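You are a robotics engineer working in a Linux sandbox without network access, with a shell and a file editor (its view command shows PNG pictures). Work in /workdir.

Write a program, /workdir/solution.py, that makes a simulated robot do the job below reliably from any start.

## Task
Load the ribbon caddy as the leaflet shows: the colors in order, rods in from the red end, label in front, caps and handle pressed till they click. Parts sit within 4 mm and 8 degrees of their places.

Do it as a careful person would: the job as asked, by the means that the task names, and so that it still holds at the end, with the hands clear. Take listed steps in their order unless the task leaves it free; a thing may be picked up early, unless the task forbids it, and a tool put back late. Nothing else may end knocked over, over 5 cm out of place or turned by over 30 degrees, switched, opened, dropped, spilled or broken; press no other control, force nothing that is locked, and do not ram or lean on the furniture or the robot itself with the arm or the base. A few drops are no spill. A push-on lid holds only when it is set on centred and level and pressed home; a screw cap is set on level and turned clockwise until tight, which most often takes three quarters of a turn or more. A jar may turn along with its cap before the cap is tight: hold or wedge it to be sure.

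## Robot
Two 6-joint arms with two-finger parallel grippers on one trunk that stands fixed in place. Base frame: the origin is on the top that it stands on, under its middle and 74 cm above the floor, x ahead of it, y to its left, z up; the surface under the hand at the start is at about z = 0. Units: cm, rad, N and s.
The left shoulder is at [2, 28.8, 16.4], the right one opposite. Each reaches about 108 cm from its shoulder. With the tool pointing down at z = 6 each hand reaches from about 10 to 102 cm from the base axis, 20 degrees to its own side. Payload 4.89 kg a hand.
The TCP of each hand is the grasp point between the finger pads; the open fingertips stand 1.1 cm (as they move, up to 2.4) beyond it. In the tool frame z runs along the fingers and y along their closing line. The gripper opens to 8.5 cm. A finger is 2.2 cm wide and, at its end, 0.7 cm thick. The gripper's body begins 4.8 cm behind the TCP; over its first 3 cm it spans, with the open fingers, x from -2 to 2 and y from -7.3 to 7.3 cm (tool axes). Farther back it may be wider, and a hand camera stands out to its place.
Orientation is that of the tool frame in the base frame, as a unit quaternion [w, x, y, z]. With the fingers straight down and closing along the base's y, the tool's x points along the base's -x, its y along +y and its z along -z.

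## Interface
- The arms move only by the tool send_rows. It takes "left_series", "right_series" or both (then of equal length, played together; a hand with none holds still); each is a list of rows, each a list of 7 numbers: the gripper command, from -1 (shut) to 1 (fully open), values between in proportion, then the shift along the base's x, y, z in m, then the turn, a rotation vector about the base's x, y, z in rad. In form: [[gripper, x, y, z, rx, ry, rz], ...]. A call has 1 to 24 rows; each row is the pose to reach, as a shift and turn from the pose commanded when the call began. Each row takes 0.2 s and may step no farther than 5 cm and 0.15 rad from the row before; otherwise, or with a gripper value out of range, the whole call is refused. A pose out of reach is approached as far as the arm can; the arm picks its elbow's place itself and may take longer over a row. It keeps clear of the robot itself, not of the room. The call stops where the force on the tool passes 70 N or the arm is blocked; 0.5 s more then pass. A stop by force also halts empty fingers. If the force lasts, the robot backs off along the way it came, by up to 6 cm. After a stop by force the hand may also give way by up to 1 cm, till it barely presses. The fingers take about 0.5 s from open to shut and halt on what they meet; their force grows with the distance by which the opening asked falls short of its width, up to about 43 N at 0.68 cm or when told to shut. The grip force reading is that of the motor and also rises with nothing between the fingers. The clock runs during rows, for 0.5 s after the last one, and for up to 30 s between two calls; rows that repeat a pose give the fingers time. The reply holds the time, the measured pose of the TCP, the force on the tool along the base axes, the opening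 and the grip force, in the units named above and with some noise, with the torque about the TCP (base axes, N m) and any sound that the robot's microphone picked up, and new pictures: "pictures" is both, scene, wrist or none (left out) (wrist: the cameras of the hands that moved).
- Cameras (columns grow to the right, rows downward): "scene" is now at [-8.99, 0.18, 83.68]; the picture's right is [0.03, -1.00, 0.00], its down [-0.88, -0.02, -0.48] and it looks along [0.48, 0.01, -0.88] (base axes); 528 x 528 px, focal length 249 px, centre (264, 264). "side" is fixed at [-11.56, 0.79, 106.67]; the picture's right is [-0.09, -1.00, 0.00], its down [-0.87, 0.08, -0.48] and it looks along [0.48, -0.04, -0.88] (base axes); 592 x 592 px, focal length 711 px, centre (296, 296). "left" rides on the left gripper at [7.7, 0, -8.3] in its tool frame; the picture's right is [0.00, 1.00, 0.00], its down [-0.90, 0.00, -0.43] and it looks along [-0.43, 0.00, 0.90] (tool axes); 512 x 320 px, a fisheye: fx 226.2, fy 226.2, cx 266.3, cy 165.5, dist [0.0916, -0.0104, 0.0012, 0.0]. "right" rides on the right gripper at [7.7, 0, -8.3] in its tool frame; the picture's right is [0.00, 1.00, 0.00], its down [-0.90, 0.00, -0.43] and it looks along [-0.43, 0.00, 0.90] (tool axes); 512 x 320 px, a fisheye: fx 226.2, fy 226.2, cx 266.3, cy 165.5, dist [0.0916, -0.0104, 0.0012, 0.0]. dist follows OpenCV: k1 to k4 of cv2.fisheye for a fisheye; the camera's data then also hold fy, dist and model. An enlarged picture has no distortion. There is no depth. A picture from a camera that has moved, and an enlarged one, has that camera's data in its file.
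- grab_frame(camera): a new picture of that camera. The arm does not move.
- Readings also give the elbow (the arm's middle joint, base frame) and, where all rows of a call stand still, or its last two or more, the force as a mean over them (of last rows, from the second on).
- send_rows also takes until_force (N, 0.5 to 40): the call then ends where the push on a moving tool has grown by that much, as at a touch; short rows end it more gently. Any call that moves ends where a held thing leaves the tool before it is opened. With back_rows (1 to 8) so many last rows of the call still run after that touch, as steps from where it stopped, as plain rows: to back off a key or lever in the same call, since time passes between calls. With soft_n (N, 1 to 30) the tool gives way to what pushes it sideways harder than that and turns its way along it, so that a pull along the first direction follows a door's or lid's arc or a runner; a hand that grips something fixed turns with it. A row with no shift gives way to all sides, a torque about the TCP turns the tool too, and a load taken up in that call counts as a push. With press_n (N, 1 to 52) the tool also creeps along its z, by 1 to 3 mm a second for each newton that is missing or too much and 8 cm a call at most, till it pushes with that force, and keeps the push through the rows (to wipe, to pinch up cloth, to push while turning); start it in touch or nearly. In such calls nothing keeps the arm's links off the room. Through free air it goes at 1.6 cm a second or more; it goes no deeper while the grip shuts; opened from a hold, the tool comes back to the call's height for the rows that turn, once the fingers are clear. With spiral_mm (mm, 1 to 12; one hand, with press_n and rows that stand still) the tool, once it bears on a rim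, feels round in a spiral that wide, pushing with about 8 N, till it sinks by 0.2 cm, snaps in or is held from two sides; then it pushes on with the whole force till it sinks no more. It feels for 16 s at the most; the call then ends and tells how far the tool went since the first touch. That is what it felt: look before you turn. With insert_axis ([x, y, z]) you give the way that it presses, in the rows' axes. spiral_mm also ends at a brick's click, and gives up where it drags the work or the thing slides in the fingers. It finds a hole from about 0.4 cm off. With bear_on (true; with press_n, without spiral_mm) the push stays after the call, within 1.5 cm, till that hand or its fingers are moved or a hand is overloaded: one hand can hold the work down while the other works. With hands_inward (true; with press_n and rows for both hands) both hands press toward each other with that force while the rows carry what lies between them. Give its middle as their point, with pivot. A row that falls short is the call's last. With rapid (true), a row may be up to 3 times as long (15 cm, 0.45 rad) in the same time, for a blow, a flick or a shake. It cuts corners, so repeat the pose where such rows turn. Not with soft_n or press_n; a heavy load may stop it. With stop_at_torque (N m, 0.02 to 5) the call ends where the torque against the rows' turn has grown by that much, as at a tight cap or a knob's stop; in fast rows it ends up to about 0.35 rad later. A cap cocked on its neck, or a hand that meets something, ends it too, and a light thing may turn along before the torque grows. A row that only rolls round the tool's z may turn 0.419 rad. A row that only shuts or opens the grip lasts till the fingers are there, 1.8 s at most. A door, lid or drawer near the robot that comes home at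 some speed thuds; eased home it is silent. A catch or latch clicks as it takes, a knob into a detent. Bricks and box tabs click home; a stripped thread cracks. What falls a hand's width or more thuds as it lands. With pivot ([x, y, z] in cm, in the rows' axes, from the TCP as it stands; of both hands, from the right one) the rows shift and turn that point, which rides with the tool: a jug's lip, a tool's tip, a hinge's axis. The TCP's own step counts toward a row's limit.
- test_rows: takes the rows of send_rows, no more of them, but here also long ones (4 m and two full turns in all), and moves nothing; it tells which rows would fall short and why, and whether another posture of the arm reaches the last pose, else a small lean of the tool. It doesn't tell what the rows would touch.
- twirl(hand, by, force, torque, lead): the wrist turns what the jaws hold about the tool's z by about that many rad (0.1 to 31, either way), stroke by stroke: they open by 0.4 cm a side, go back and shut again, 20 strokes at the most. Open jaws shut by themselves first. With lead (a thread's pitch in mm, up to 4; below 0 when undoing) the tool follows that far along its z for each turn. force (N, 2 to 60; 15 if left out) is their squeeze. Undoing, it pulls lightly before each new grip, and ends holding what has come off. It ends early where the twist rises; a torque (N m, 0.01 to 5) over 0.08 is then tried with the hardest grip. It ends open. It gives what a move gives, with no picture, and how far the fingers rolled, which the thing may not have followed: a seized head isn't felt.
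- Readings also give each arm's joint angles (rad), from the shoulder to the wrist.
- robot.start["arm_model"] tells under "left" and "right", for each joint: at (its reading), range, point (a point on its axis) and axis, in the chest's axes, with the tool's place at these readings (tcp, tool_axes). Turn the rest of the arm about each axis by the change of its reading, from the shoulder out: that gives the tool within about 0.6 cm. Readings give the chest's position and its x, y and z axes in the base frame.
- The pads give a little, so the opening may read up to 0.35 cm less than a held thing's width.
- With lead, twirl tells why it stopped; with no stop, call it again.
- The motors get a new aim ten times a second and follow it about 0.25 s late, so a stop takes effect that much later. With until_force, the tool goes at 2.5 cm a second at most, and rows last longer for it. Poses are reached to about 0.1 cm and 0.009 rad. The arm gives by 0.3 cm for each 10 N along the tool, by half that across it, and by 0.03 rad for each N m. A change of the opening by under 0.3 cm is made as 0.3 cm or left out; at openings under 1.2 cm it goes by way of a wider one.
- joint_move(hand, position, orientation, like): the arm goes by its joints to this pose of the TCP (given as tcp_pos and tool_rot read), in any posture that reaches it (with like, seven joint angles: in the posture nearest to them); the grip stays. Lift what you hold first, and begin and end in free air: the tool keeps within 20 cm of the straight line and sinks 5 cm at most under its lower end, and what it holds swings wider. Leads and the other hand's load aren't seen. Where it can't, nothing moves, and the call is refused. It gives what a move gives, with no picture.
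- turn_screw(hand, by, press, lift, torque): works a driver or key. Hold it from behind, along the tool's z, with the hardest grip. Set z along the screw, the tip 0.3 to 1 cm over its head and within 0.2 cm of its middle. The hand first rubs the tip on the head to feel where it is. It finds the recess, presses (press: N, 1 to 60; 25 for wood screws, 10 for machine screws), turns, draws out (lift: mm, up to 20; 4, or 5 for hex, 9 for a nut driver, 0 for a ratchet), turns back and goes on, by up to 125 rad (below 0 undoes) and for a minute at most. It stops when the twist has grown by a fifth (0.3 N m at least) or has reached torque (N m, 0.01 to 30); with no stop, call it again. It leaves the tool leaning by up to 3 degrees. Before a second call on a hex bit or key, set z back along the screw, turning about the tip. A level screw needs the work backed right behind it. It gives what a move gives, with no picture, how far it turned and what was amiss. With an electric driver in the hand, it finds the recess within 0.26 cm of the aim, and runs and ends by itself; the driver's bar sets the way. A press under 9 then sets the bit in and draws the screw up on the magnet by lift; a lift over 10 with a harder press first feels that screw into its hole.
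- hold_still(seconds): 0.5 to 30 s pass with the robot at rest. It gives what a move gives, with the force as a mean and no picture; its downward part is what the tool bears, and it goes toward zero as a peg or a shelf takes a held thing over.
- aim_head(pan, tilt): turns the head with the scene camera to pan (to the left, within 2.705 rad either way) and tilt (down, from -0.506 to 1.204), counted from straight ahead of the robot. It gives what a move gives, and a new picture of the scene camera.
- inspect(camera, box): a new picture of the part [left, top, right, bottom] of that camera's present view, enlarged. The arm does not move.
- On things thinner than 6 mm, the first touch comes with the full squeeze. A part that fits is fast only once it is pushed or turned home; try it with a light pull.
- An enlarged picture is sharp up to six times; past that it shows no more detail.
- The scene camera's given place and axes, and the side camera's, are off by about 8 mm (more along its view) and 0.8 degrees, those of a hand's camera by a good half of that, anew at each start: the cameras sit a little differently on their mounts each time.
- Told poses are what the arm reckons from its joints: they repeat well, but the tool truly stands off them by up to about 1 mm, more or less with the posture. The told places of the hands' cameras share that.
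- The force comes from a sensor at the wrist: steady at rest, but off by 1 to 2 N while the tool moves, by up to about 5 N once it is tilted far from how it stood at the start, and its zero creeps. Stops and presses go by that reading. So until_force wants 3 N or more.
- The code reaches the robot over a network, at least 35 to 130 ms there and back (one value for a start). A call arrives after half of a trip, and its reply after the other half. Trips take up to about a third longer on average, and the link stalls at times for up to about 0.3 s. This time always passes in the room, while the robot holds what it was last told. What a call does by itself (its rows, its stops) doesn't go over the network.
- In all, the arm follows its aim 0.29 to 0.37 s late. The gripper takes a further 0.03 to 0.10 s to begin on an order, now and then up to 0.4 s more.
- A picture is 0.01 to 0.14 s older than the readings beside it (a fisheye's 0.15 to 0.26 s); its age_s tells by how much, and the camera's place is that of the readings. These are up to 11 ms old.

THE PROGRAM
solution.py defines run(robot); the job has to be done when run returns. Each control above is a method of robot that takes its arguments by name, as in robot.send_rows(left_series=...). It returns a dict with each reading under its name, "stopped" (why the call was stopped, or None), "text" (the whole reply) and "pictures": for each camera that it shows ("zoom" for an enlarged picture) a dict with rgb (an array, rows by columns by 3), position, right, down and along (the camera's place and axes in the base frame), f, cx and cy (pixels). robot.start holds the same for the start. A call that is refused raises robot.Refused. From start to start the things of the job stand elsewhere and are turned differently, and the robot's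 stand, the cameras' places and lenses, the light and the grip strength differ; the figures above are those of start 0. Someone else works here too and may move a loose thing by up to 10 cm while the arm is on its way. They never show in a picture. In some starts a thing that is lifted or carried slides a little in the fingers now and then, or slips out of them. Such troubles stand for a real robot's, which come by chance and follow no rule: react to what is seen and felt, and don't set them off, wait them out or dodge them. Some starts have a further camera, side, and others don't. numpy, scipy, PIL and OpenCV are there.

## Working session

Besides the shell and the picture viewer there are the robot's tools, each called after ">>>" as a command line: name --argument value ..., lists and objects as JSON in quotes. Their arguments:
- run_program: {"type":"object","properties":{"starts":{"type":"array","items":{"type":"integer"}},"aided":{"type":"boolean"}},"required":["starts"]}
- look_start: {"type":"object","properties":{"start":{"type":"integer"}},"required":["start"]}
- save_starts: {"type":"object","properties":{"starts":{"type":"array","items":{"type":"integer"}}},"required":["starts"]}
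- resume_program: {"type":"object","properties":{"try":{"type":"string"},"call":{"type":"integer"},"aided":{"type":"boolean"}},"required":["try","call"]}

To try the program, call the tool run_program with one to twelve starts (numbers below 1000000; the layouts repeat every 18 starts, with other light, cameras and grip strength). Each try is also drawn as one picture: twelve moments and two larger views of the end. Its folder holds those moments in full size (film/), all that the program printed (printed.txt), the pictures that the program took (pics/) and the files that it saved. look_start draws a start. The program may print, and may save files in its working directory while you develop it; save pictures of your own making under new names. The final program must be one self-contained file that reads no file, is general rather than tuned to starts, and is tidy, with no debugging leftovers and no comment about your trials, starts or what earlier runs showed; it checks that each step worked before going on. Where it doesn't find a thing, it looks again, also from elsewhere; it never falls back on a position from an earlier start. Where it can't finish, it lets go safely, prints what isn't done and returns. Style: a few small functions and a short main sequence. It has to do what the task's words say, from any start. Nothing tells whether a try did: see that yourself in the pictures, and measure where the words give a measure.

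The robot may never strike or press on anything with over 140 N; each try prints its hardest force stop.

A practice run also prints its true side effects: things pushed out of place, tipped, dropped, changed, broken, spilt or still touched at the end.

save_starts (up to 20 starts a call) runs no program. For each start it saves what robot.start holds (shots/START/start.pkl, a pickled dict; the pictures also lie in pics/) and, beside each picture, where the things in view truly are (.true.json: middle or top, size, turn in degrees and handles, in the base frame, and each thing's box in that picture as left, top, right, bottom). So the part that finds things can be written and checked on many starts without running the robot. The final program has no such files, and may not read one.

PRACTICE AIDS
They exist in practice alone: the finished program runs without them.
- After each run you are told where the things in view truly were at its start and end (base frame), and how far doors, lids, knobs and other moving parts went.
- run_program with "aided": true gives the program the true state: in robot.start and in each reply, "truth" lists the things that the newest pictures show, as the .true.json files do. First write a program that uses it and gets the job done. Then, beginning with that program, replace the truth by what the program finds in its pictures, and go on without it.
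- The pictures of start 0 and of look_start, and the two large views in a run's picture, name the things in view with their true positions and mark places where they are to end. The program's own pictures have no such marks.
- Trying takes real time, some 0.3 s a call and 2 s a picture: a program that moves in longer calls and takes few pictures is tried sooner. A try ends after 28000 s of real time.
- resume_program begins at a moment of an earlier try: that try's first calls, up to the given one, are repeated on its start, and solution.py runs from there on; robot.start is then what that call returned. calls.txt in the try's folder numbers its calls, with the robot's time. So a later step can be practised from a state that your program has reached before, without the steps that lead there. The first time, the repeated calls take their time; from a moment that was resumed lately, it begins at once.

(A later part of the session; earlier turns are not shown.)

```bash
cd /workdir && cat src/d_hand.py src/e_parts.py src/f_bench.py
```

```text
# ---------------------------------------------------------------- the robot

DOWN = frame(np.diag([-1, 1, -1]))
FULL_OPENING, WRIST = 8.52, 24.2
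JOINT_RADII = np.array([8.5, 8.5, 7, 7])


def attitude(yaw, lean):
    """The tool's axes, turned from straight down by yaw and leaning toward the camera's side."""
    return turn(Z, yaw) @ DOWN @ turn(Y, -lean)


def camera_pose(picture):
    return pointing(picture["along"], picture["right"], picture["position"])


def between(start, end, share):
    """A pose on the way from start to end; the turn never winds the wrist the long way round."""
    first, last = rotvec(start @ DOWN), rotvec(end @ DOWN)
    origin = start[:3, 3] + share * (end[:3, 3] - start[:3, 3])
    return placed(twist([0, 0, 0, *(first + share * (last - first))]) @ DOWN, origin)


def steps(route, stride, swing=0.14):
    """The poses along a route, at most stride cm and swing rad apart."""
    poses = []
    for start, end in itertools.pairwise(route):
        turning = norm(rotvec(end @ DOWN) - rotvec(start @ DOWN))
        count = max(1, math.ceil(max(apart(start, end) / stride, turning / swing)))
        poses += [between(start, end, (index + 1) / count) for index in range(count)]
    return poses


class Arm:
    """An arm's chain of joints."""

    def __init__(self, model, chest):
        self.at, self.limits = np.array(model["at"]), np.transpose(model["range"])
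        self.points, self.axes = apply(chest, model["point"]), np.array(model["axis"]) @ chest[:3, :3].T
        self.tool = chest @ frame(np.transpose(model["tool_axes"]), model["tcp"])
        wrist = apply(self.tool, -WRIST * Z)
        self.offset = self.axes[1] @ (wrist - self.points[0])
        self.link = unit(np.cross(self.axes[1], self.tool[:3, 2])) @ (wrist - self.points[5])

    def stance(self, angles):
        """The tool's pose and the joints' points and axes at these angles."""
        pose, points, axes = SAME, [], []
        for point, axis, change in zip(self.points, self.axes, angles - self.at):
            points.append(apply(pose, point))
            axes.append(pose[:3, :3] @ axis)
            pose = pose @ twist([*point, *(axis * change)]) @ shift(-point)
        return pose @ self.tool, np.array(points), np.array(axes)

    def cramped(self, pose):
        """Whether this pose of the tool puts the wrist too close to the shoulder."""
        wrist = apply(pose, -WRIST * Z) - self.points[0]
        if norm(wrist[:2]) < 18:
            return True
        bearing = math.atan2(wrist[1], wrist[0]) + math.acos(self.offset / norm(wrist[:2]))
        hinge = np.array([math.cos(bearing), math.sin(bearing), 0])
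        return norm(np.cross(wrist - self.link * unit(np.cross(hinge, pose[:3, 2])), hinge)) < 15.4

    def sweep(self, angles, poses):
        """Where the elbow and the wrist pass as the tool follows these poses; None if it can't."""
        if any(self.cramped(pose) for pose in poses[2:]):
            return None
        passed = []
        for pose in poses:
            for _ in range(6):
                tool, points, axes = self.stance(angles)
                miss = np.r_[(pose - tool)[:3, 3] / 30, rotvec(pose @ inv(tool))]
                if norm(miss) < 0.01:
                    break
                rates = np.hstack([np.cross(axes, tool[:3, 3] - points) / 30, axes]).T
                angles = np.clip(angles + np.linalg.lstsq(rates, miss, rcond=0.02)[0], *(0.98 * self.limits))
            else:
                return None
            passed.append([points[3] + axes[3] * (axes[3] @ (points[1] - points[3])), *points[3:6]])
        return np.array(passed)


class Camera:
    """One of the robot's cameras, with the correction that its told pose needs and the colour that it gives white."""

    def __init__(self, bench, name):
        self.bench, self.name, self.correction, self.white = bench, name, SAME, 1
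        self.first = bench.robot.start["pictures"][name]

    def told_pose(self):
        return camera_pose(self.first)

    def look(self, point, span, blockers=()):
        """An enlarged view that takes in span cm around a point."""
        local, lens = apply(inv(self.told_pose() @ self.correction), point), self.first
        off_axis, aside = math.radians(angle(local, Z)), unit(local[:2] + 1e-9)
        radius = off_axis * (1 + lens["dist"][0] * off_axis ** 2) if "dist" in lens else math.tan(off_axis)
        size = np.array(lens["rgb"].shape[1::-1])
        half = int(np.clip(lens["f"] * math.atan(span / 2 / norm(local)), size[0] / 12, size[1] / 2))
        x, y = np.clip([lens["cx"], lens["cy"]] + lens["f"] * radius * aside, half, size - half).astype(int).tolist()
        reply = self.bench.call("inspect", camera=self.name, box=[x - half, y - half, x + half, y + half])
        picture = reply["pictures"]["zoom"]
        blockers = [solid for hand in self.bench.hands for solid in hand.solids()] + list(blockers)
        return View(picture["rgb"], camera_pose(picture) @ self.correction, picture["f"],
                    (picture["cx"] - 0.5, picture["cy"] - 0.5), blockers, self.white)


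class Hand(Camera):
    """An arm with its gripper and camera.

    Side is 1 for the left one and -1 for the right one. The hub is a place where the hand can turn freely.
    """

    def __init__(self, bench, name, side):
        super().__init__(bench, name)
        self.side, self.hub, self.width, self.caddy = side, np.array([40, 17 * side, 14]), FULL_OPENING, None
        self.load, self.grip, self.held_width, self.picked_at = None, SAME, 0, None
        chest = frame(np.transpose(bench.readings["chest axes"]), bench.readings["chest position"])
        self.arm = Arm(bench.readings["arm_model"][name], chest)
        self.mount = inv(self.pose) @ camera_pose(self.first)

    def reading(self, name):
        return self.bench.readings[f"{self.name}_{name}"]

    @property
    def pose(self):
        return frame(Rotation.from_quat(np.roll(self.reading("tool_rot"), -1)).as_matrix(), self.reading("tcp_pos"))

    def told_pose(self):
        return self.pose @ self.mount

    def solids(self):
        return moved(gripper(self.reading("opening")), self.pose)

    def bulk(self, width):
        """Points all over the hand and what it holds, in the tool's frame."""
        return skin(gripper(width) + (moved(self.load.kind.bare.solids, self.grip) if self.load else []))

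    def series(self, poses):
        here, turned, rows = self.pose, np.zeros(3), []
        for pose in poses:
            short = rotvec(pose @ inv(here))
            turned = short if norm(short - turned) < np.pi else short - 2 * np.pi * unit(short)
            rows.append([2 * self.width / FULL_OPENING - 1, *((pose - here)[:3, 3] / 100).tolist(), *turned.tolist()])
        return {f"{self.name}_series": rows}

    def reaches(self, route, solids):
        """Whether the arm can follow a route and keep its joints off these solids and the robot."""
        joints = self.arm.sweep(np.array(self.reading("joint angles")), [self.pose, *steps([self.pose, *route], 4)])
        if joints is None:
            return False
        gaps = clearance(solids, joints)
        if (gaps < np.minimum(JOINT_RADII, gaps[0] - 0.3)).any():
            return False
        rows = self.series(steps([self.pose, *route], 25, 0.7))
        return "fall short" not in self.bench.call("test_rows", **rows)["text"]

    def move(self, *route, stride=3.5, **options):
        """Follows the route, resting briefly at each corner. With until_force it tells whether it ended at a touch."""
        poses = steps([self.pose, *np.repeat(route, 2, axis=0)], stride)
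        for index in range(0, len(poses), 21):
            batch = poses[index:index + 21]
            stopped = self.bench.call("send_rows", **self.series(batch), **options)["stopped"]
            if stopped and "as much as was asked" in stopped:
                return True
            if stopped or apart(self.pose, batch[-1]) > 1:
                raise Trouble(f"the {self.name} hand was stopped: {stopped or 'it fell short'}")
        return False

    def fingers(self, width):
        self.width = width
        self.bench.call("send_rows", **self.series([self.pose]))
        return self.reading("opening")

    def back_off(self, distance):
        self.move(self.pose @ shift(-distance * Z))

    def lift(self, distance):
        self.move(shift(distance * Z) @ self.pose)

    def push(self, goal, force=4):
        """Moves toward a goal until it meets this force; gives the distance that is left."""
        way = unit((goal - self.pose)[:3, 3])
        self.move(goal, stride=0.5, until_force=force)
        return (goal - self.pose)[:3, 3] @ way

    def grasp(self, part, pose, width):
        """Shuts on a part that is this wide and lies at this pose."""
        before = self.width
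        if not width - 0.45 < self.fingers(0) < width + 0.4:
            self.fingers(before)
            raise Trouble(f"the {self.name} hand missed the {part.name}")
        self.load, self.grip, self.held_width, part.pose = part, inv(self.pose) @ pose, width, None
        self.grip[1, 3], self.picked_at = 0, self.pose

    def release(self, opening):
        self.load.pose, self.load = self.pose @ self.grip, None
        self.fingers(opening)

    def viewpoint(self, point, axes, distance):
        """The tool's pose with these axes from which the camera sees a point clear of the fingers."""
        sight = self.mount[:3, 3] + distance * unit(Z - 0.23 * X)
        return placed(axes, point - axes[:3, :3] @ sight)


# ---------------------------------------------------------------- telling the parts apart

Kind = namedtuple("Kind", "shape bare rests top span spread identify stands")

# Each ribbon's colour as a share of the white of its reel's hub.
RIBBONS = {"black": (0.38, 0.39, 0.43), "yellow": (1.0, 0.92, 0.44), "green": (0.49, 0.75, 0.55),
           "blue": (0.47, 0.69, 1.0), "purple": (0.65, 0.52, 0.88), "brown": (0.62, 0.5, 0.45),
           "orange": (1.02, 0.67, 0.46), "red": (0.89, 0.4, 0.49), "pink": (1.05, 0.78, 0.92),
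           "white": (1.05, 1.07, 1.12)}


def is_pale(colour):
    return colour[2] / colour[0] > 0.8


def is_wood(colour):
    return (colour[..., 1] > 0.66 * colour[..., 0]) & (colour[..., 2] < 0.8 * colour[..., 0])


def name_reel(view, pose):
    face = math.copysign(0.9, apply(inv(pose), view.pose[:3, 3])[2])
    band, hub, bore = (view.colour(apply(pose, ring(radius, face))) for radius in (1.75, 1.03, 0.4))
    misses = {colour: norm(np.log(band / hub / shares)) for colour, shares in RIBBONS.items()}
    colour = min(misses, key=misses.get)
    return misses[colour] < 0.25 and is_pale(hub) and bore[2] < 0.8 * hub[2] and f"{colour} reel"


def name_cap(view, pose):
    top, around = view.colour(apply(pose, ring(0.4, 0.6))), view.colour(apply(placed(SAME, pose[:3, 3]), ring(1.8, 0)))
    return is_pale(top) and top[2] > 1.25 * around[2] and "cap"


def name_rod(view, pose):
    head, shaft = view.colour(apply(pose, ring(0.3, 0))), view.colour(apply(pose, np.linspace(2 * Z, 20 * Z)))
    return head[1] < 0.64 * head[0] and is_wood(shaft) and "rod"


def name_handle(view, pose):
    top = pointing(pose[:3, 1], np.cross(Z, pose[:3, 1]), pose[:3, 3] + 0.55 * Z)
    strips = [np.linspace([x, 0, 0], [x, 0, end]) for x in (-0.42, 0.42) for end in (-8, 8)]
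    return all(is_wood(view.colour(apply(top, strip))) for strip in strips) and "handle"


def name_label(view, pose):
    def across(y, z):
        return view.colour(apply(pose, np.linspace([-0.5, y, z], [0.5, y, z])))

    ends = [across(3.15 * side, -0.8) / across(4.6 * side, -2) for side in (-1, 1)]
    woody = [end[0] > 1.1 and end[2] < 0.91 * end[0] for end in ends if np.isfinite(end[0])]
    return is_pale(view.colour(apply(pose, CARD_TOP))) and any(woody) and all(woody) and "label"


def shows_card(view, pose):
    top = view.colour(apply(pose, CARD_TOP))
    return is_pale(top) and top[2] > 0.7


def spun(poses, period, pitch):
    return [turn(Z, degrees) @ pose for pose in poses for degrees in np.arange(0, period, pitch)]


def lying(*poses):
    """These poses, given for the bare table, there and on the mat."""
    return [shift(height * Z) @ pose for pose in poses for height in (MAT_TOP, 0)]


ROD_ON_STANDS = shift(2.4 * Z) @ ALONG_ROW @ shift(-10 * Z)
REELS = Kind(REEL, REEL, lying(shift(0.9 * Z)) + spun([shift(1.5 * Z) @ turn(X, 14)], 360, 45), 2.5, 14,
             [0.5, 0.5, 0.4, 0.15, 0.15, 0.001], name_reel, [])
CAPS = Kind(CAP, CAP, lying(shift(0.8 * Z)), 2.2, 10, [0.5, 0.5, 0.05, 0.01, 0.01, 0.001], name_cap, [])
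RODS = Kind(ROD, ROD, spun([ROD_ON_STANDS, shift(-0.9 * Z) @ turn(X, -1.6) @ ROD_ON_STANDS], 360, 3), 2.4, 30,
            [0.5, 0.1, 0.5, 0.01, 0.03, 0.001], name_rod, [box((-0.9, 0.9), (-0.3, 1.6), (4, 17))])
HANDLES = Kind(HANDLE, HANDLE, spun(lying(shift(0.7 * Z), shift(0.8 * Z) @ turn(Y, 90)), 180, 3), 2.2, 28,
               [0.3, 0.5, 0.3, 0.02, 0.001, 0.02], name_handle, [])
LABELS = Kind(STANDING_LABEL, LABEL_CORNERS, spun([shift(2.8 * Z)], 180, 6), 3.5, 14,
              [0.5, 0.5, 0.1, 0.01, 0.02, 0.05], name_label, [])


class Part:
    """A part of the kit. Its pose is None while it is held or lost; place is where to look for it first."""

    def __init__(self, name, kind):
        self.name, self.kind, self.pose, self.place, self.seated = name, kind, None, None, False


def sightings(view, kind, centre, radius, count):
    """The names and poses of the parts of a kind that lie within radius of a point, the clearest first."""
    origin = shift([*centre[:2], 0])
    scale = np.clip(1.5 * norm(view.pose[:3, 3] - centre) / view.focal, 0.04, 0.1)
    roughs = scan(kind.shape, view, [origin @ rest for rest in kind.rests], radius, scale, count,
                  origin @ shift(kind.top * Z))
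    fits = [best(fit(kind.shape, [view], rough.pose @ shift(nudge * X), kind.spread) for nudge in (0, -0.5, 0.5))
            for rough in roughs if rough.quality > 0.35]
    seen = []
    for pose, quality in sorted(fits, key=lambda one: -one.quality):
        middle = apply(pose, [kind.shape.middle])
        if quality > 0.45 and all(gap(moved(kind.shape.solids, other), middle) > 0.6 for _, other in seen):
            name = kind.identify(view, pose)
            seen += [(name, pose)] if name else []
    return seen


# ---------------------------------------------------------------- the workplace

class Bench:
    """The robot and what it knows of the things before it."""

    def __init__(self, robot):
        self.robot, self.readings = robot, dict(robot.start)
        self.left, self.right = self.hands = Hand(self, "left", 1), Hand(self, "right", -1)
        self.head = Camera(self, "scene")
        self.caddy, self.fixtures, self.clicks = None, [], 0
        self.reels = [Part(f"{colour} reel", REELS) for colour in BACK_ROW + FRONT_ROW]
        self.rods, self.caps = [Part("rod", RODS) for _ in range(2)], [Part("cap", CAPS) for _ in range(2)]
        self.handle, self.label = Part("handle", HANDLES), Part("label", LABELS)
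        self.parts = [*self.reels, *self.rods, *self.caps, self.handle, self.label]

    def call(self, control, **arguments):
        try:
            reply = getattr(self.robot, control)(**arguments)
        except self.robot.Refused as refusal:
            raise Trouble(f"{control} was refused: {refusal}") from refusal
        self.readings.update(reply)
        self.clicks += "snap" in (reply.get("heard") or "")
        return reply

    def other(self, hand):
        return self.left if hand is self.right else self.right

    def holder(self, part):
        return next((hand for hand in self.hands if hand.load is part), None)

    def obstacles(self, hand, ignore=None):
        solids = [MAST, *self.other(hand).solids(), *moved(CADDY.solids + self.fixtures, self.caddy)]
        for part in self.parts:
            if part.pose is not None and part is not ignore:
                solids += moved(part.kind.shape.solids + ([] if part.seated else part.kind.stands), part.pose)
        return solids

    def gaps(self, hand, poses, ignore=None):
        """The gap between the hand and the things around it at each of these poses."""
        bulk, solids = hand.bulk(max(hand.width, hand.reading("opening"))), self.obstacles(hand, ignore)
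        floor = np.where(bulk[:, 2] < -4, MAT_TOP, -1)
        return (min(gap(solids, points), (points[:, 2] - floor).min()) for points in (apply(p, bulk) for p in poses))

    def room(self, hand, pose):
        return min(self.gaps(hand, [pose]))

    def route(self, hand, goal, *onward):
        """The lowest way through free air to a goal from which the onward poses are in reach, or None.

        Near its ends a way may be as tight as they are; elsewhere it keeps 2 cm off everything.
        """
        here = hand.pose
        if any(hand.arm.cramped(pose) for pose in steps([goal, goal, *onward], 4)):
            return None
        ends = [(end[:2, 3], self.room(hand, end) - 0.1) for end in (here, goal)]
        for turns in ([], [here, goal], [here, DOWN, goal]):
            stops = [here, *(placed(axes, hand.hub) for axes in turns), goal]
            for height in (7, 12, 17, 23, 30):
                route = [raised(stop, height) for stop in stops] + [goal]
                poses = steps([here, *route], 2)
                needs = (min(2, *(room + 0.2 * norm(pose[:2, 3] - spot) for spot, room in ends)) for pose in poses)
                if (all(room > need for room, need in zip(self.gaps(hand, poses), needs))
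                        and hand.reaches([*route, *onward], self.obstacles(hand))):
                    return route
        return None

    def travel(self, hand, *goals, margin=0.1, onward=0 * Z):
        """Takes the hand to the first of these goals that is free and from which it can shift onward."""
        for goal in goals:
            route = self.room(hand, goal) > margin and self.route(hand, goal, shift(onward) @ goal)
            if route:
                hand.move(*route)
                return goal
        raise NoWay(f"the {hand.name} hand finds no free way")

    def park(self, hand):
        self.travel(hand, *(self.caddy @ placed(DOWN, [x, y * hand.side, 24]) for x, y in ((8, 35), (12, 30))))

    def regard(self, hand, point, distance, span, blockers):
        """Moves a hand's camera over a point and takes a view of it."""
        poses = [hand.viewpoint(point, attitude(-yaw * hand.side, lean), distance)
                 for yaw in (0, 45, -45, 90, -90) for lean in (0, -20, 20)]
        self.travel(hand, *poses, margin=2)
        return hand.look(point, span, blockers)


def upright(pose):
    return pointing(Z, pose[:3, 0], [*pose[:2, 3], 0])


def sight_caddy(view, guess, radius):
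    """The caddy's pose as one view shows it."""
    turns = range(-30, 31, 3) if radius > 10 else (-2, 0, 2)
    poses = [guess @ shift(z * Z) @ turn(Z, degrees) for degrees in turns for z in (-1.2, -0.6, 0, 0.6, 1.2)]
    rough = scan(CADDY, view, poses, radius, 0.2, plane=guess @ shift(5 * Z))[0].pose
    return best(fit(CADDY, [view], rough @ shift(nudge), [1, 1, 1, 0.02, 0.02, 0.02], (10, 6, 4, 3, 2))
                for nudge in (0 * X, 0.6 * X, -0.6 * X, 0.7 * Z, -0.7 * Z))


def find_caddy(bench):
    """Finds the caddy roughly with the head's camera, and the leaflet and the wall behind it."""
    for middle, span in (([33, 0, 3], 70), ([33, 20, 3], 70), ([33, -20, 3], 70)):
        seen = sight_caddy(bench.head.look(middle, span), shift([*middle[:2], 0]), 25)
        if seen.quality > 0.5:
            break
    else:
        raise Trouble("the caddy is not in sight")
    guess = seen.pose @ shift(14.7 * X) @ turn(Y, 30)
    view = bench.head.look(apply(guess, 12 * Z), 75)
    rough = scan(LEAFLET, view, [guess], 15, 0.25, plane=guess @ shift(15 * Z) @ turn(Y, -90))[0].pose
    leaflet = fit(LEAFLET, [view], rough, [1, 1, 0.5, 0.01, 0.02, 0.03], (10, 6, 4, 3)).pose
    bench.caddy = upright(seen.pose)
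    bench.fixtures = WALLS + moved(LEAFLET.solids, inv(seen.pose) @ leaflet)


def solve_mount(views, caddy):
    """The correction to a camera's pose and the caddy's pose that suit these views of it."""
    traces = []
    for view in views:
        seen = sight_caddy(view, caddy, 6)
        if seen.quality > 0.62:
            caddy = upright(seen.pose)
            traces.append((view, *view.trace(CADDY, inv(view.pose) @ seen.pose)[:2]))
    spread = np.array([0.5, 0.5, 0.5, 0.01, 0.01, 0.01, 3, 3, 0.05, 0.001, 0.001, 0.1])

    def relative(x, view):
        return inv(view.pose @ twist(x[:6])) @ caddy @ twist(x[6:])

    def cost(x):
        misses = [view.project(apply(relative(x * spread, view), points)) - pixels for view, points, pixels in traces]
        return np.concatenate([x, *(0.15 * miss.ravel() for miss in misses)])

    rough = least_squares(cost, np.zeros(12)).x * spread
    fine, quality = refine(CADDY, views, lambda x, view: relative(rough + x, view), 0.3 * spread, (4, 3, 2))
    return twist((rough + fine)[:6]), Fit(caddy @ twist((rough + fine)[6:]), quality)


def calibrate(bench, hand):
    """Views the caddy from several sides; finds the hand camera's correction and white, and the caddy's pose."""
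    middle, views = apply(bench.caddy, 4 * Z), []
    for distance in (30, 27, 33):
        for yaw, lean, aside in ((0, -10, 10), (0, -10, -10), (0, 10, 0), (90, 25, 0), (-90, 0, 0)):
            with contextlib.suppress(NoWay):
                axes = attitude(-yaw * hand.side, lean)
                bench.travel(hand, hand.viewpoint(middle + aside * hand.side * Y, axes, distance))
                views.append(hand.look(middle, 30))
        correction, seen = solve_mount(views, bench.caddy)
        if seen.quality > 0.55:
            hand.correction, hand.caddy, bench.caddy = correction, seen.pose, seen.pose
            wall = apply(seen.pose @ shift([0, WALL_OUT - 0.5, WALL_TOP]), np.linspace(-6.5 * X, 6.5 * X))
            hand.white = np.nanmedian([view.colour(apply(view.pose @ inv(view.pose @ correction), wall))
                                       for view in views], axis=0)
            return
    raise Trouble(f"the {hand.name} camera does not see the caddy well")


def refit_caddy(view, guess):
    """The caddy's pose near a guess, given that it can only slide and turn on the mat."""
    return fit(CADDY, [view], guess, [0.5, 0.5, 0.001, 0.0001, 0.0001, 0.03], (10, 6, 4, 3, 2))


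def caddy_moved(hand):
    seen = refit_caddy(hand.look(apply(hand.caddy, 4 * Z), 30), hand.caddy)
    return seen.quality < 0.3 or apart(seen.pose, hand.caddy) > 0.25


def relocate(bench, hand):
    """Finds the caddy again, since it slides when it is pushed."""
    for radius in (4, 12, 20):
        view = bench.regard(hand, apply(bench.caddy, 4 * Z), 26 + radius / 2, 26 + radius, [])
        seen = refit_caddy(view, hand.caddy)
        if seen.quality < 0.6:
            rough = upright(inv(hand.caddy) @ sight_caddy(view, hand.caddy, radius).pose)
            seen = best([seen, refit_caddy(view, hand.caddy @ rough)])
        if seen.quality > 0.5:
            break
    else:
        raise Trouble("the caddy is not clear")
    motion = seen.pose @ inv(hand.caddy)
    bench.fixtures = moved(bench.fixtures, inv(motion @ bench.caddy) @ bench.caddy)
    for owner in (bench, *bench.hands):
        owner.caddy = motion @ owner.caddy
    for part in bench.parts:
        if part.seated:
            part.pose = motion @ part.pose
```

```bash
cd /workdir && cat src/g_taking.py src/h_reels.py src/i_rods.py src/j_caps.py
```

```text
# ---------------------------------------------------------------- finding and taking parts

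Grip = namedtuple("Grip", "pose width opening")
STANDOFF = 7

# Places around the caddy that cover the mat, and those that cover the table beyond it.
NEAR_TILES = [(9, 18), (9, 35), (-11, 35), (-11, 18), (9, -18), (9, -35), (-11, -35), (-11, -18), (-12, 0), (10, 0)]
FAR_TILES = [(24, 32), (24, -32), (9, 50), (-8, 50), (9, -50), (-8, -50), (-26, 18), (-26, -18)]


def nearer_hand(bench, point):
    return bench.left if apply(inv(bench.caddy), point)[1] > 3 else bench.right


def note(bench, seen):
    """Enters one view's sightings: each is a known part seen again, a missing one or one that was moved."""
    loose = [part for part in bench.parts if not part.seated and not bench.holder(part)]
    for name, pose in seen:
        alike = [part for part in loose if part.name == name]
        if alike:
            part = min(alike, key=lambda part: 2 if part.pose is None else apart(part.pose, pose))
            part.pose, part.place = pose, apply(pose, part.kind.shape.middle)
            loose.remove(part)


def survey(bench, point, kinds, hand=None):
    """Looks down at the table around a point and notes the parts of these kinds."""
    view = bench.regard(hand or nearer_hand(bench, point), point, 32, 34,
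                        moved(CADDY.solids + bench.fixtures, bench.caddy))
    for kind in kinds:
        note(bench, sightings(view, kind, point, 12, 6))


def search(bench, part):
    """Looks for a part until it is found, beginning where it is likeliest."""
    tiles = [apply(bench.caddy, [x, y, 2]) for x, y in NEAR_TILES + FAR_TILES]
    if part.place is not None:
        tiles = [np.array([*part.place[:2], 2]), *sorted(tiles, key=lambda tile: norm(tile - part.place))]
    for tile in tiles:
        with contextlib.suppress(NoWay):
            survey(bench, tile, [part.kind])
        if part.pose is not None:
            return
    raise Trouble(f"the {part.name} is nowhere to be seen")


def examine(bench, hand, part):
    """Takes a close look at a part; tells whether it still lies where it was last seen."""
    before, middle, part.pose = part.pose, apply(part.pose, part.kind.shape.middle), None
    view = hand.look(middle, part.kind.span, moved(CADDY.solids, bench.caddy))
    for name, pose in sightings(view, part.kind, middle, 1.7, 1):
        if name == part.name:
            part.pose, part.place = pose, middle
    return part.pose is not None


def approach(bench, hands, part, grips):
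    """Brings one of these hands before a part, open, for the first of the grips that is free and in reach."""
    for hand, (least, most) in itertools.product(hands, ((0.8, 9), (0.4, 0.8), (0.1, 0.4))):
        for grip in grips(hand, part.pose):
            before, hand.width = grip.pose @ shift(-STANDOFF * Z), grip.opening
            if least < min(bench.gaps(hand, steps([before, grip.pose], 2), part)) <= most:
                route = bench.route(hand, before, grip.pose, raised(grip.pose, 12), placed(grip.pose, hand.hub))
                if route:
                    hand.move(*route)
                    return hand, grip
    part.pose = None
    raise NoWay(f"there is no free way to grip the {part.name}")


def take(bench, part, grips, hand=None):
    """Finds a part, grips it in one of the given ways and lifts it; gives the hand that holds it."""
    if bench.holder(part):
        return bench.holder(part)
    for _ in range(3):
        if part.pose is None:
            search(bench, part)
        nearer = nearer_hand(bench, part.pose[:3, 3])
        taker, _ = approach(bench, [hand] if hand else [nearer, bench.other(nearer)], part, grips)
        if examine(bench, taker, part):
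            break
    else:
        raise Trouble(f"the {part.name} is not clear from close by")
    _, grip = approach(bench, [taker], part, grips)
    probe = fingertip(grip.width) - fingertip(grip.opening) + 0.1
    try:
        short = taker.push(grip.pose @ shift(probe * Z), 5)
        if short > 0.6:
            raise Trouble(f"the {taker.name} hand met something on its way to the {part.name}")
        taker.back_off(probe + np.clip(short, 0, 0.15))
        taker.grasp(part, part.pose, grip.width)
    except Trouble:
        part.pose = None
        taker.back_off(STANDOFF)
        raise
    taker.lift(5)
    return taker


def set_down(bench, hand, elsewhere=False):
    """Puts what a hand holds back where it lay, or elsewhere on the mat, in the attitude in which it lay."""
    origin = (hand.picked_at @ hand.grip)[:3, 3]
    spots = [apply(bench.caddy, [x, y * hand.side, 0]) for y in (24, 19, 28) for x in (9, 4, -2, -8)]
    poses = [shift((spot - origin) * (1, 1, 0)) @ hand.picked_at for spot in [origin, *spots][elsewhere:]]
    starts = (shift(3 * Z) @ pose for pose in poses if bench.room(hand, pose) > 1.2 * elsewhere)
    hand.push(shift(-4 * Z) @ bench.travel(hand, *starts, onward=-3 * Z))
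    hand.release(min(hand.held_width + 1.2, FULL_OPENING))
    hand.lift(6)


@contextlib.contextmanager
def or_put_back(bench, hand):
    """Where the enclosed steps go wrong, sets down what the hand holds, so that it is gripped anew."""
    try:
        yield
    except Trouble:
        if hand.fingers(0) > hand.held_width / 2:
            set_down(bench, hand)
        raise


def pass_on(bench, giver, grip):
    """Lets the other hand take a held part with this grip; gives that hand."""
    taker = bench.other(giver)
    taker.width = grip.opening
    bench.travel(taker, grip.pose @ shift(-5 * Z), onward=5 * grip.pose[:3, 2])
    try:
        if taker.push(grip.pose, 6) > 0.4:
            raise Trouble(f"the {taker.name} hand met something on its way to the {giver.load.name}")
        taker.grasp(giver.load, giver.pose @ giver.grip, grip.width)
    except Trouble:
        taker.back_off(5)
        raise
    giver.load = None
    giver.fingers(giver.held_width + 1.8)
    giver.back_off(7)
    return taker


def check_load(hand, roll=0.03):
    """Looks at what a hand holds and corrects where it sits between the fingers."""
    shape, guess = hand.load.kind.bare, hand.pose @ hand.grip
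    view = hand.look(guess[:3, 3], hand.load.kind.span * 0.7)
    plane = pointing(view.pose[:3, 3] - guess[:3, 3], hand.pose[:3, 0], guess[:3, 3])
    pivot = placed(hand.pose, guess[:3, 3])
    poses = [shift(depth * plane[:3, 2]) @ pivot @ turn(Y, degrees) @ inv(pivot) @ guess
             for depth in (-0.8, -0.4, 0, 0.4, 0.8) for degrees in range(-24, 25, 6)]
    starts = [guess, scan(shape, view, poses, 1.5, 0.05, plane=plane)[0].pose]
    slid = best(fit(shape, [view], start, [0.4, 0.1, 0.4, roll, 0.1, 0.03], axes=hand.pose) for start in starts)
    stayed = best(fit(shape, [view], shift(nudge * hand.pose[:3, 1]) @ guess, [0.1, 0.1, 0.1, roll, 0.02, 0.02],
                      (4, 3, 2), hand.pose) for nudge in (0, -0.1, 0.1))
    seen = slid if slid.quality > stayed.quality + 0.1 else stayed
    if seen.quality < 0.3:
        raise Trouble(f"the {hand.load.name} is not clear in the {hand.name} hand")
    hand.grip = inv(hand.pose) @ seen.pose


def around(pitch, rings):
    """Offsets in a plane that cover it evenly, the smallest first."""
    marks = range(-rings, rings + 1)
    spots = [pitch * np.array([a + b / 2, b * 0.866, 0]) for a in marks for b in marks if abs(a + b) <= rings]
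    return sorted(spots, key=lambda spot: (round(norm(spot), 2), math.atan2(spot[1], spot[0])))


def feel_in(hand, goals, way, slack, force, retreat):
    """Pushes toward each goal in turn, until the hand gets within slack of one. Way is in the tool's axes."""
    for goal in goals:
        left = way @ (inv(hand.pose) @ goal)[:3, 3]
        hand.move(hand.pose @ shift(-retreat * way), goal @ shift(-(left + retreat) * way))
        if hand.push(goal @ shift(slack * way), force) < 2 * slack:
            return
    raise Trouble(f"the {hand.load.name} does not go in")


def press(bench, ways, limit):
    """Presses with each hand of ways along its way, up to a click or this force, and eases off again."""
    def step(distance):
        series = [hand.series([shift(distance * way) @ hand.pose] * 2) for hand, way in ways.items()]
        bench.call("send_rows", **dict(pair for one in series for pair in one.items()))
        return np.mean([-way @ hand.reading("wrist_force") for hand, way in ways.items()])

    clicks, rest = bench.clicks, step(0)
    for _ in range(18):
        force = step(0.12) - rest
        if bench.clicks > clicks or force > limit:
            break
    step(-0.025 * force)


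def check_seat(hand, part, shape, seat, confirm=None):
    """Looks whether a part that was let go sits in its place. One that doesn't counts as lost."""
    for _ in range(3):
        view = hand.look(seat[:3, 3], part.kind.span, moved(CADDY.solids, hand.caddy))
        for nudge in around(0.2, 2):
            pose, quality = fit(shape, [view], shift(nudge) @ seat, [0.15, 0.15, 0.15, 0.04, 0.04, 0.001], (4, 3, 2))
            if apart(pose, seat) < 0.8 and (confirm(view, pose) if confirm else quality > 0.45):
                part.pose, part.seated = seat, True
                return
        hand.back_off(3)
    part.pose, part.place = None, seat[:3, 3]
    raise Trouble(f"the {part.name} is not seen in its place")


# ---------------------------------------------------------------- reels

def rim_grips(hand, pose):
    """The ways to take a lying reel by its rim, the handiest first."""
    way_in = -pose[:3, 2] * np.sign(pose[2, 2])
    choices = [(yaw, lean) for yaw in range(-135, 136, 15) for lean in (0, 15, 30, 45)]
    for yaw, lean in sorted(choices, key=lambda choice: abs(choice[0] - 75) + 12 * choice[1]):
        site = pointing(way_in, attitude(-yaw * hand.side, 0)[:3, 0], pose[:3, 3])
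        yield Grip(pinch(site, lean, 5, 0.6), 5, 6.6)


def hand_over(bench, giver):
    """Passes a reel that is held by its rim to the other hand, which takes it by its faces."""
    def site():
        return pointing(giver.grip[:3, 2] * np.sign(giver.grip[2, 2]), X, giver.grip[:3, 3])

    lean = math.degrees(rotvec(site())[1])
    meetings = [bench.caddy @ shift([x, y * giver.side, z + lean / 7]) @ attitude(-90 * giver.side, 45 - lean / 2)
                for y in (22, 17) for x in (2, 6) for z in (12, 15, 18)]
    poses = [meeting @ inv(site()) for meeting in meetings]
    try:
        bench.travel(giver, *poses, margin=2, onward=-7 * poses[0][:3, 2])
    except NoWay:
        set_down(bench, giver, elsewhere=True)
        raise
    check_load(giver)
    meeting = giver.pose @ site()
    faces = pointing(meeting[:3, 0], -giver.side * meeting[:3, 1], meeting[:3, 3])
    return pass_on(bench, giver, Grip(pinch(faces, 0, 1.8, -1.0), 1.8, 3.6))


def seat_reel(bench, reel):
    index = bench.reels.index(reel)
    seat = shift([ROW_X if index < 5 else -ROW_X, (index % 5 - 2) * POCKET_PITCH, ROD_Z])
    hand = take(bench, reel, rim_grips)
    if hand.held_width > 3:
        hand = hand_over(bench, hand)

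    def goal(aside=0):
        return hand.caddy @ shift(aside * Y) @ seat @ DOWN @ shift(-hand.grip[:3, 3] * (1, 0, 1))

    bench.travel(hand, shift(6 * Z) @ goal())
    if caddy_moved(hand):
        relocate(bench, hand)
        bench.travel(hand, shift(6 * Z) @ goal())
    check_load(hand)
    hand.move(shift(6 * Z) @ goal(), shift(2.5 * Z) @ goal())
    try:
        feel_in(hand, [shift(0.25 * Z) @ goal(aside) for aside in (0, 0.15, -0.15, 0.3, -0.3, 0)], Z, 0.65, 4, 0.4)
        hand.release(2.5)
    finally:
        hand.lift(6)
    check_seat(hand, reel, REEL, hand.caddy @ seat @ ALONG_ROW)




# ---------------------------------------------------------------- rods

def head_grips(hand, pose):
    """The ways to take a lying rod by its head, so that the camera looks along it."""
    for roll in (0, -10, 10, -20, 20, -26, 26):
        site = pointing(-Z, -pose[:3, 2], apply(pose, -1.05 * Z)) @ turn(X, roll)
        yield Grip(pinch(site, 25 - abs(roll) / 7, 2, 1.25 - abs(roll) / 60), 2, 2.9)


def on_row(caddy, row, y):
    """Poses on a row's axis with their z along it, rolled more and more away from the robot."""
    origin = caddy @ shift([ROW_X * (1 - 2 * row), y, ROD_Z])
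    return [origin @ ALONG_ROW @ turn(Z, roll) for roll in (0, 12, 24, 36)]


def brace(bench, hand, row, y, opening):
    """Sets the fingers' ends against one end of the caddy, to take a push that comes from the other end."""
    touch = inv(ALONG_ROW) @ attitude(-90 * hand.side, 45) @ shift([1.1, 0, -fingertip(opening)])
    hand.width, inward = opening, -2.5 * hand.side * hand.caddy[:3, 1]
    starts = [spot @ touch for spot in on_row(hand.caddy, row, (y + 2.5) * hand.side)]
    hand.push(shift(inward) @ bench.travel(hand, *starts, onward=1.4 * inward), 3)


def sight_rod(hand):
    """Looks along the held rod and corrects where it sits in the hand; gives the caddy's pose in the same view."""
    rod = hand.pose @ hand.grip
    view = hand.look(apply(rod, 6 * Z), 12)
    caddy = fit(CADDY, [view], hand.caddy, [0.2, 0.001, 0.2, 0.0001, 0.0001, 0.0001]).pose
    head = locate(ROD_HEAD, view, rod, 1, depth=0.2)
    view.blockers = []
    tip = locate(ROD_END, view, head.pose @ shift(ROD_TIP * Z), 3)
    if min(head.quality, tip.quality) < 0.4:
        raise Trouble("the rod is not clear in the hand")
    seen = pointing((tip.pose - head.pose)[:3, 3], -hand.pose[:3, 1], head.pose[:3, 3])
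    hand.grip = inv(hand.pose) @ seen
    return caddy


def sight_tip(hand, hole):
    """Looks in through the white wall's hole; gives how far off its axis the rod's even end face stands."""
    view = hand.look(hole[:3, 3], 3)
    hole = locate(HOLE, view, hole, 1).pose
    spots = np.insert(np.stack(np.meshgrid(*[np.arange(-0.45, 0.46, 0.015)] * 2), -1), 2, 0, axis=2)
    pixels = view.pixels(apply(hole @ shift(-1.5 * Z), spots)).astype(np.float32)
    patch = cv2.remap(view.smooth, pixels[..., 0], pixels[..., 1], cv2.INTER_LINEAR)
    mean, square = (cv2.blur(patch ** power, (9, 9)) for power in (1, 2))
    evenness = is_wood(mean ** 2 / view.white) * (norm(spots, axis=2) < 0.42) / ((square - mean ** 2).sum(2) + 3) ** 2
    return hole[:3, :3] @ np.average(spots.reshape(-1, 3), 0, evenness.ravel() + 1e-12)


def thread(hand, watcher, seat, far_hole):
    """Passes the held rod through the red wall, the reels and the white wall, steering by the other camera."""
    to_tool, way, pivot = inv(hand.grip), hand.grip[:3, 2], seat @ shift((HEAD_HALF + 0.5) * Z)

    def steered(rod, aside):
        """The rod's pose, turned about the red hole so that its tip moves aside."""
        return pivot @ twist([0, 0, 0, *np.cross(Z, aside) / 18]) @ inv(pivot) @ rod

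    feel_in(hand, [seat @ shift(aside - 20 * Z) @ to_tool for aside in around(0.25, 2)], way, 0.4, 4, 0.7)
    feel_in(hand, [steered(seat, aside) @ shift(-3 * Z) @ to_tool for aside in around(0.4, 1)], way, 0.3, 6, 0.7)
    for look in range(20):
        offset = sight_tip(watcher, far_hole) @ seat[:3, :3]
        if norm(offset) > 0.12 and look % 4 < 3:
            hand.move(steered(hand.pose @ hand.grip, -offset) @ to_tool)
            continue
        before = hand.pose
        if hand.push(before @ shift(2.9 * way), 6) < 0.7:
            return
        hand.move(before)
    raise Trouble("the rod does not go through the white wall")


def seat_rod(bench, rod):
    hand, helper, row = bench.right, bench.left, sum(other.seated for other in bench.rods)
    relocate(bench, hand)
    take(bench, rod, head_grips, hand)
    hand.grip = pointing(hand.grip[:3, 2], -Y, hand.grip[:3, 3])
    starts = [spot @ inv(hand.grip) for spot in on_row(shift(-1.2 * Z) @ hand.caddy, row, ROD_HOME - 23)]
    bench.travel(hand, *starts, onward=23 * hand.caddy[:3, 1])
    brace(bench, helper, row, WALL_OUT + 0.05, 3)
    with or_put_back(bench, hand):
        caddy = sight_rod(hand)
        seat = pointing(caddy[:3, 1], (hand.pose @ hand.grip)[:3, 0], on_row(caddy, row, ROD_HOME)[0][:3, 3])
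        try:
            thread(hand, helper, seat, on_row(helper.caddy, row, WALL_OUT)[0])
        except Trouble:
            hand.move(seat @ shift(-23 * Z) @ inv(hand.grip), stride=1)
            raise
        finally:
            helper.back_off(5)
    hand.release(2.9)
    hand.back_off(5)
    check_seat(hand, rod, ROD_HEAD, seat)




# ---------------------------------------------------------------- caps

def cap_grips(hand, pose):
    """The ways to take a standing cap aslant, so that a quarter turn of the hand lays it level."""
    for yaw in sorted(range(-135, 136, 15), key=lambda yaw: abs(yaw - 30)):
        site = placed(attitude(-yaw * hand.side, 0), pose[:3, 3])
        yield Grip(pinch(site, -50, 2, 0.5), 2, 3.2)


def sight_cap(hand):
    """Looks at the held cap end on and corrects how high it sits between the fingers."""
    cap = hand.pose @ hand.grip
    view = hand.look(cap[:3, 3], 7)
    seen = best(fit(CAP, [view], cap @ shift(offset * Y), [0.03, 0.1, 0.05, 0.01, 0.001, 0.001], (4, 3, 2))
                for offset in np.arange(-0.72, 0.73, 0.06))
    if seen.quality < 0.33:
        raise Trouble("the cap is not clear in the hand")
    hand.grip = inv(hand.pose) @ seen.pose


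def slip_on(bench, hand, row):
    """Puts the held cap on a rod's end; gives the pose of that end."""
    hand.grip = pointing(hand.grip[:3, 2], Y, hand.grip[:3, 3])
    stubs = on_row(shift(-0.07 * Z) @ hand.caddy, row, ROD_HOME + ROD_TIP)
    aloft = shift([0, -2.7, 2.5]) @ inv(hand.grip)
    stub = bench.travel(hand, *(stub @ aloft for stub in stubs), onward=(0, -2, -2.7)) @ inv(aloft)
    stub = locate(ROD_STUB, hand.look(stub[:3, 3], 4), stub, 0.25).pose
    hand.move(stub @ shift(2 * Z) @ inv(hand.grip))
    with or_put_back(bench, hand):
        try:
            sight_cap(hand)
            goals = [stub @ shift(aside) @ inv(hand.grip) for aside in around(0.2, 2)]
            feel_in(hand, goals[:13], -hand.grip[:3, 2], 0.2, 4, 0.6)
        except Trouble:
            hand.move(stub @ shift(2.5 * Z) @ inv(hand.grip))
            raise
    return stub


def seat_cap(bench, cap):
    hand, helper, row = bench.left, bench.right, sum(other.seated for other in bench.caps)
    relocate(bench, hand)
    take(bench, cap, cap_grips, hand)
    brace(bench, helper, row, WALL_OUT + 1.65, 0)
    try:
        clicks, stub = bench.clicks, slip_on(bench, hand, row)
        ways = {hand: -stub[:3, 2], helper: stub[:3, 2]}
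        press(bench, ways, 26)
        hand.release(3)
        hand.back_off(4)
        check_seat(hand, cap, CAP, stub)
        if bench.clicks == clicks:
            brace(bench, hand, row, WALL_OUT + 1.9, 0)
            press(bench, ways, 40)
            hand.back_off(4)
    finally:
        helper.back_off(4)
    if bench.clicks == clicks:
        print("Not done: a cap is on, but it did not click.")
```

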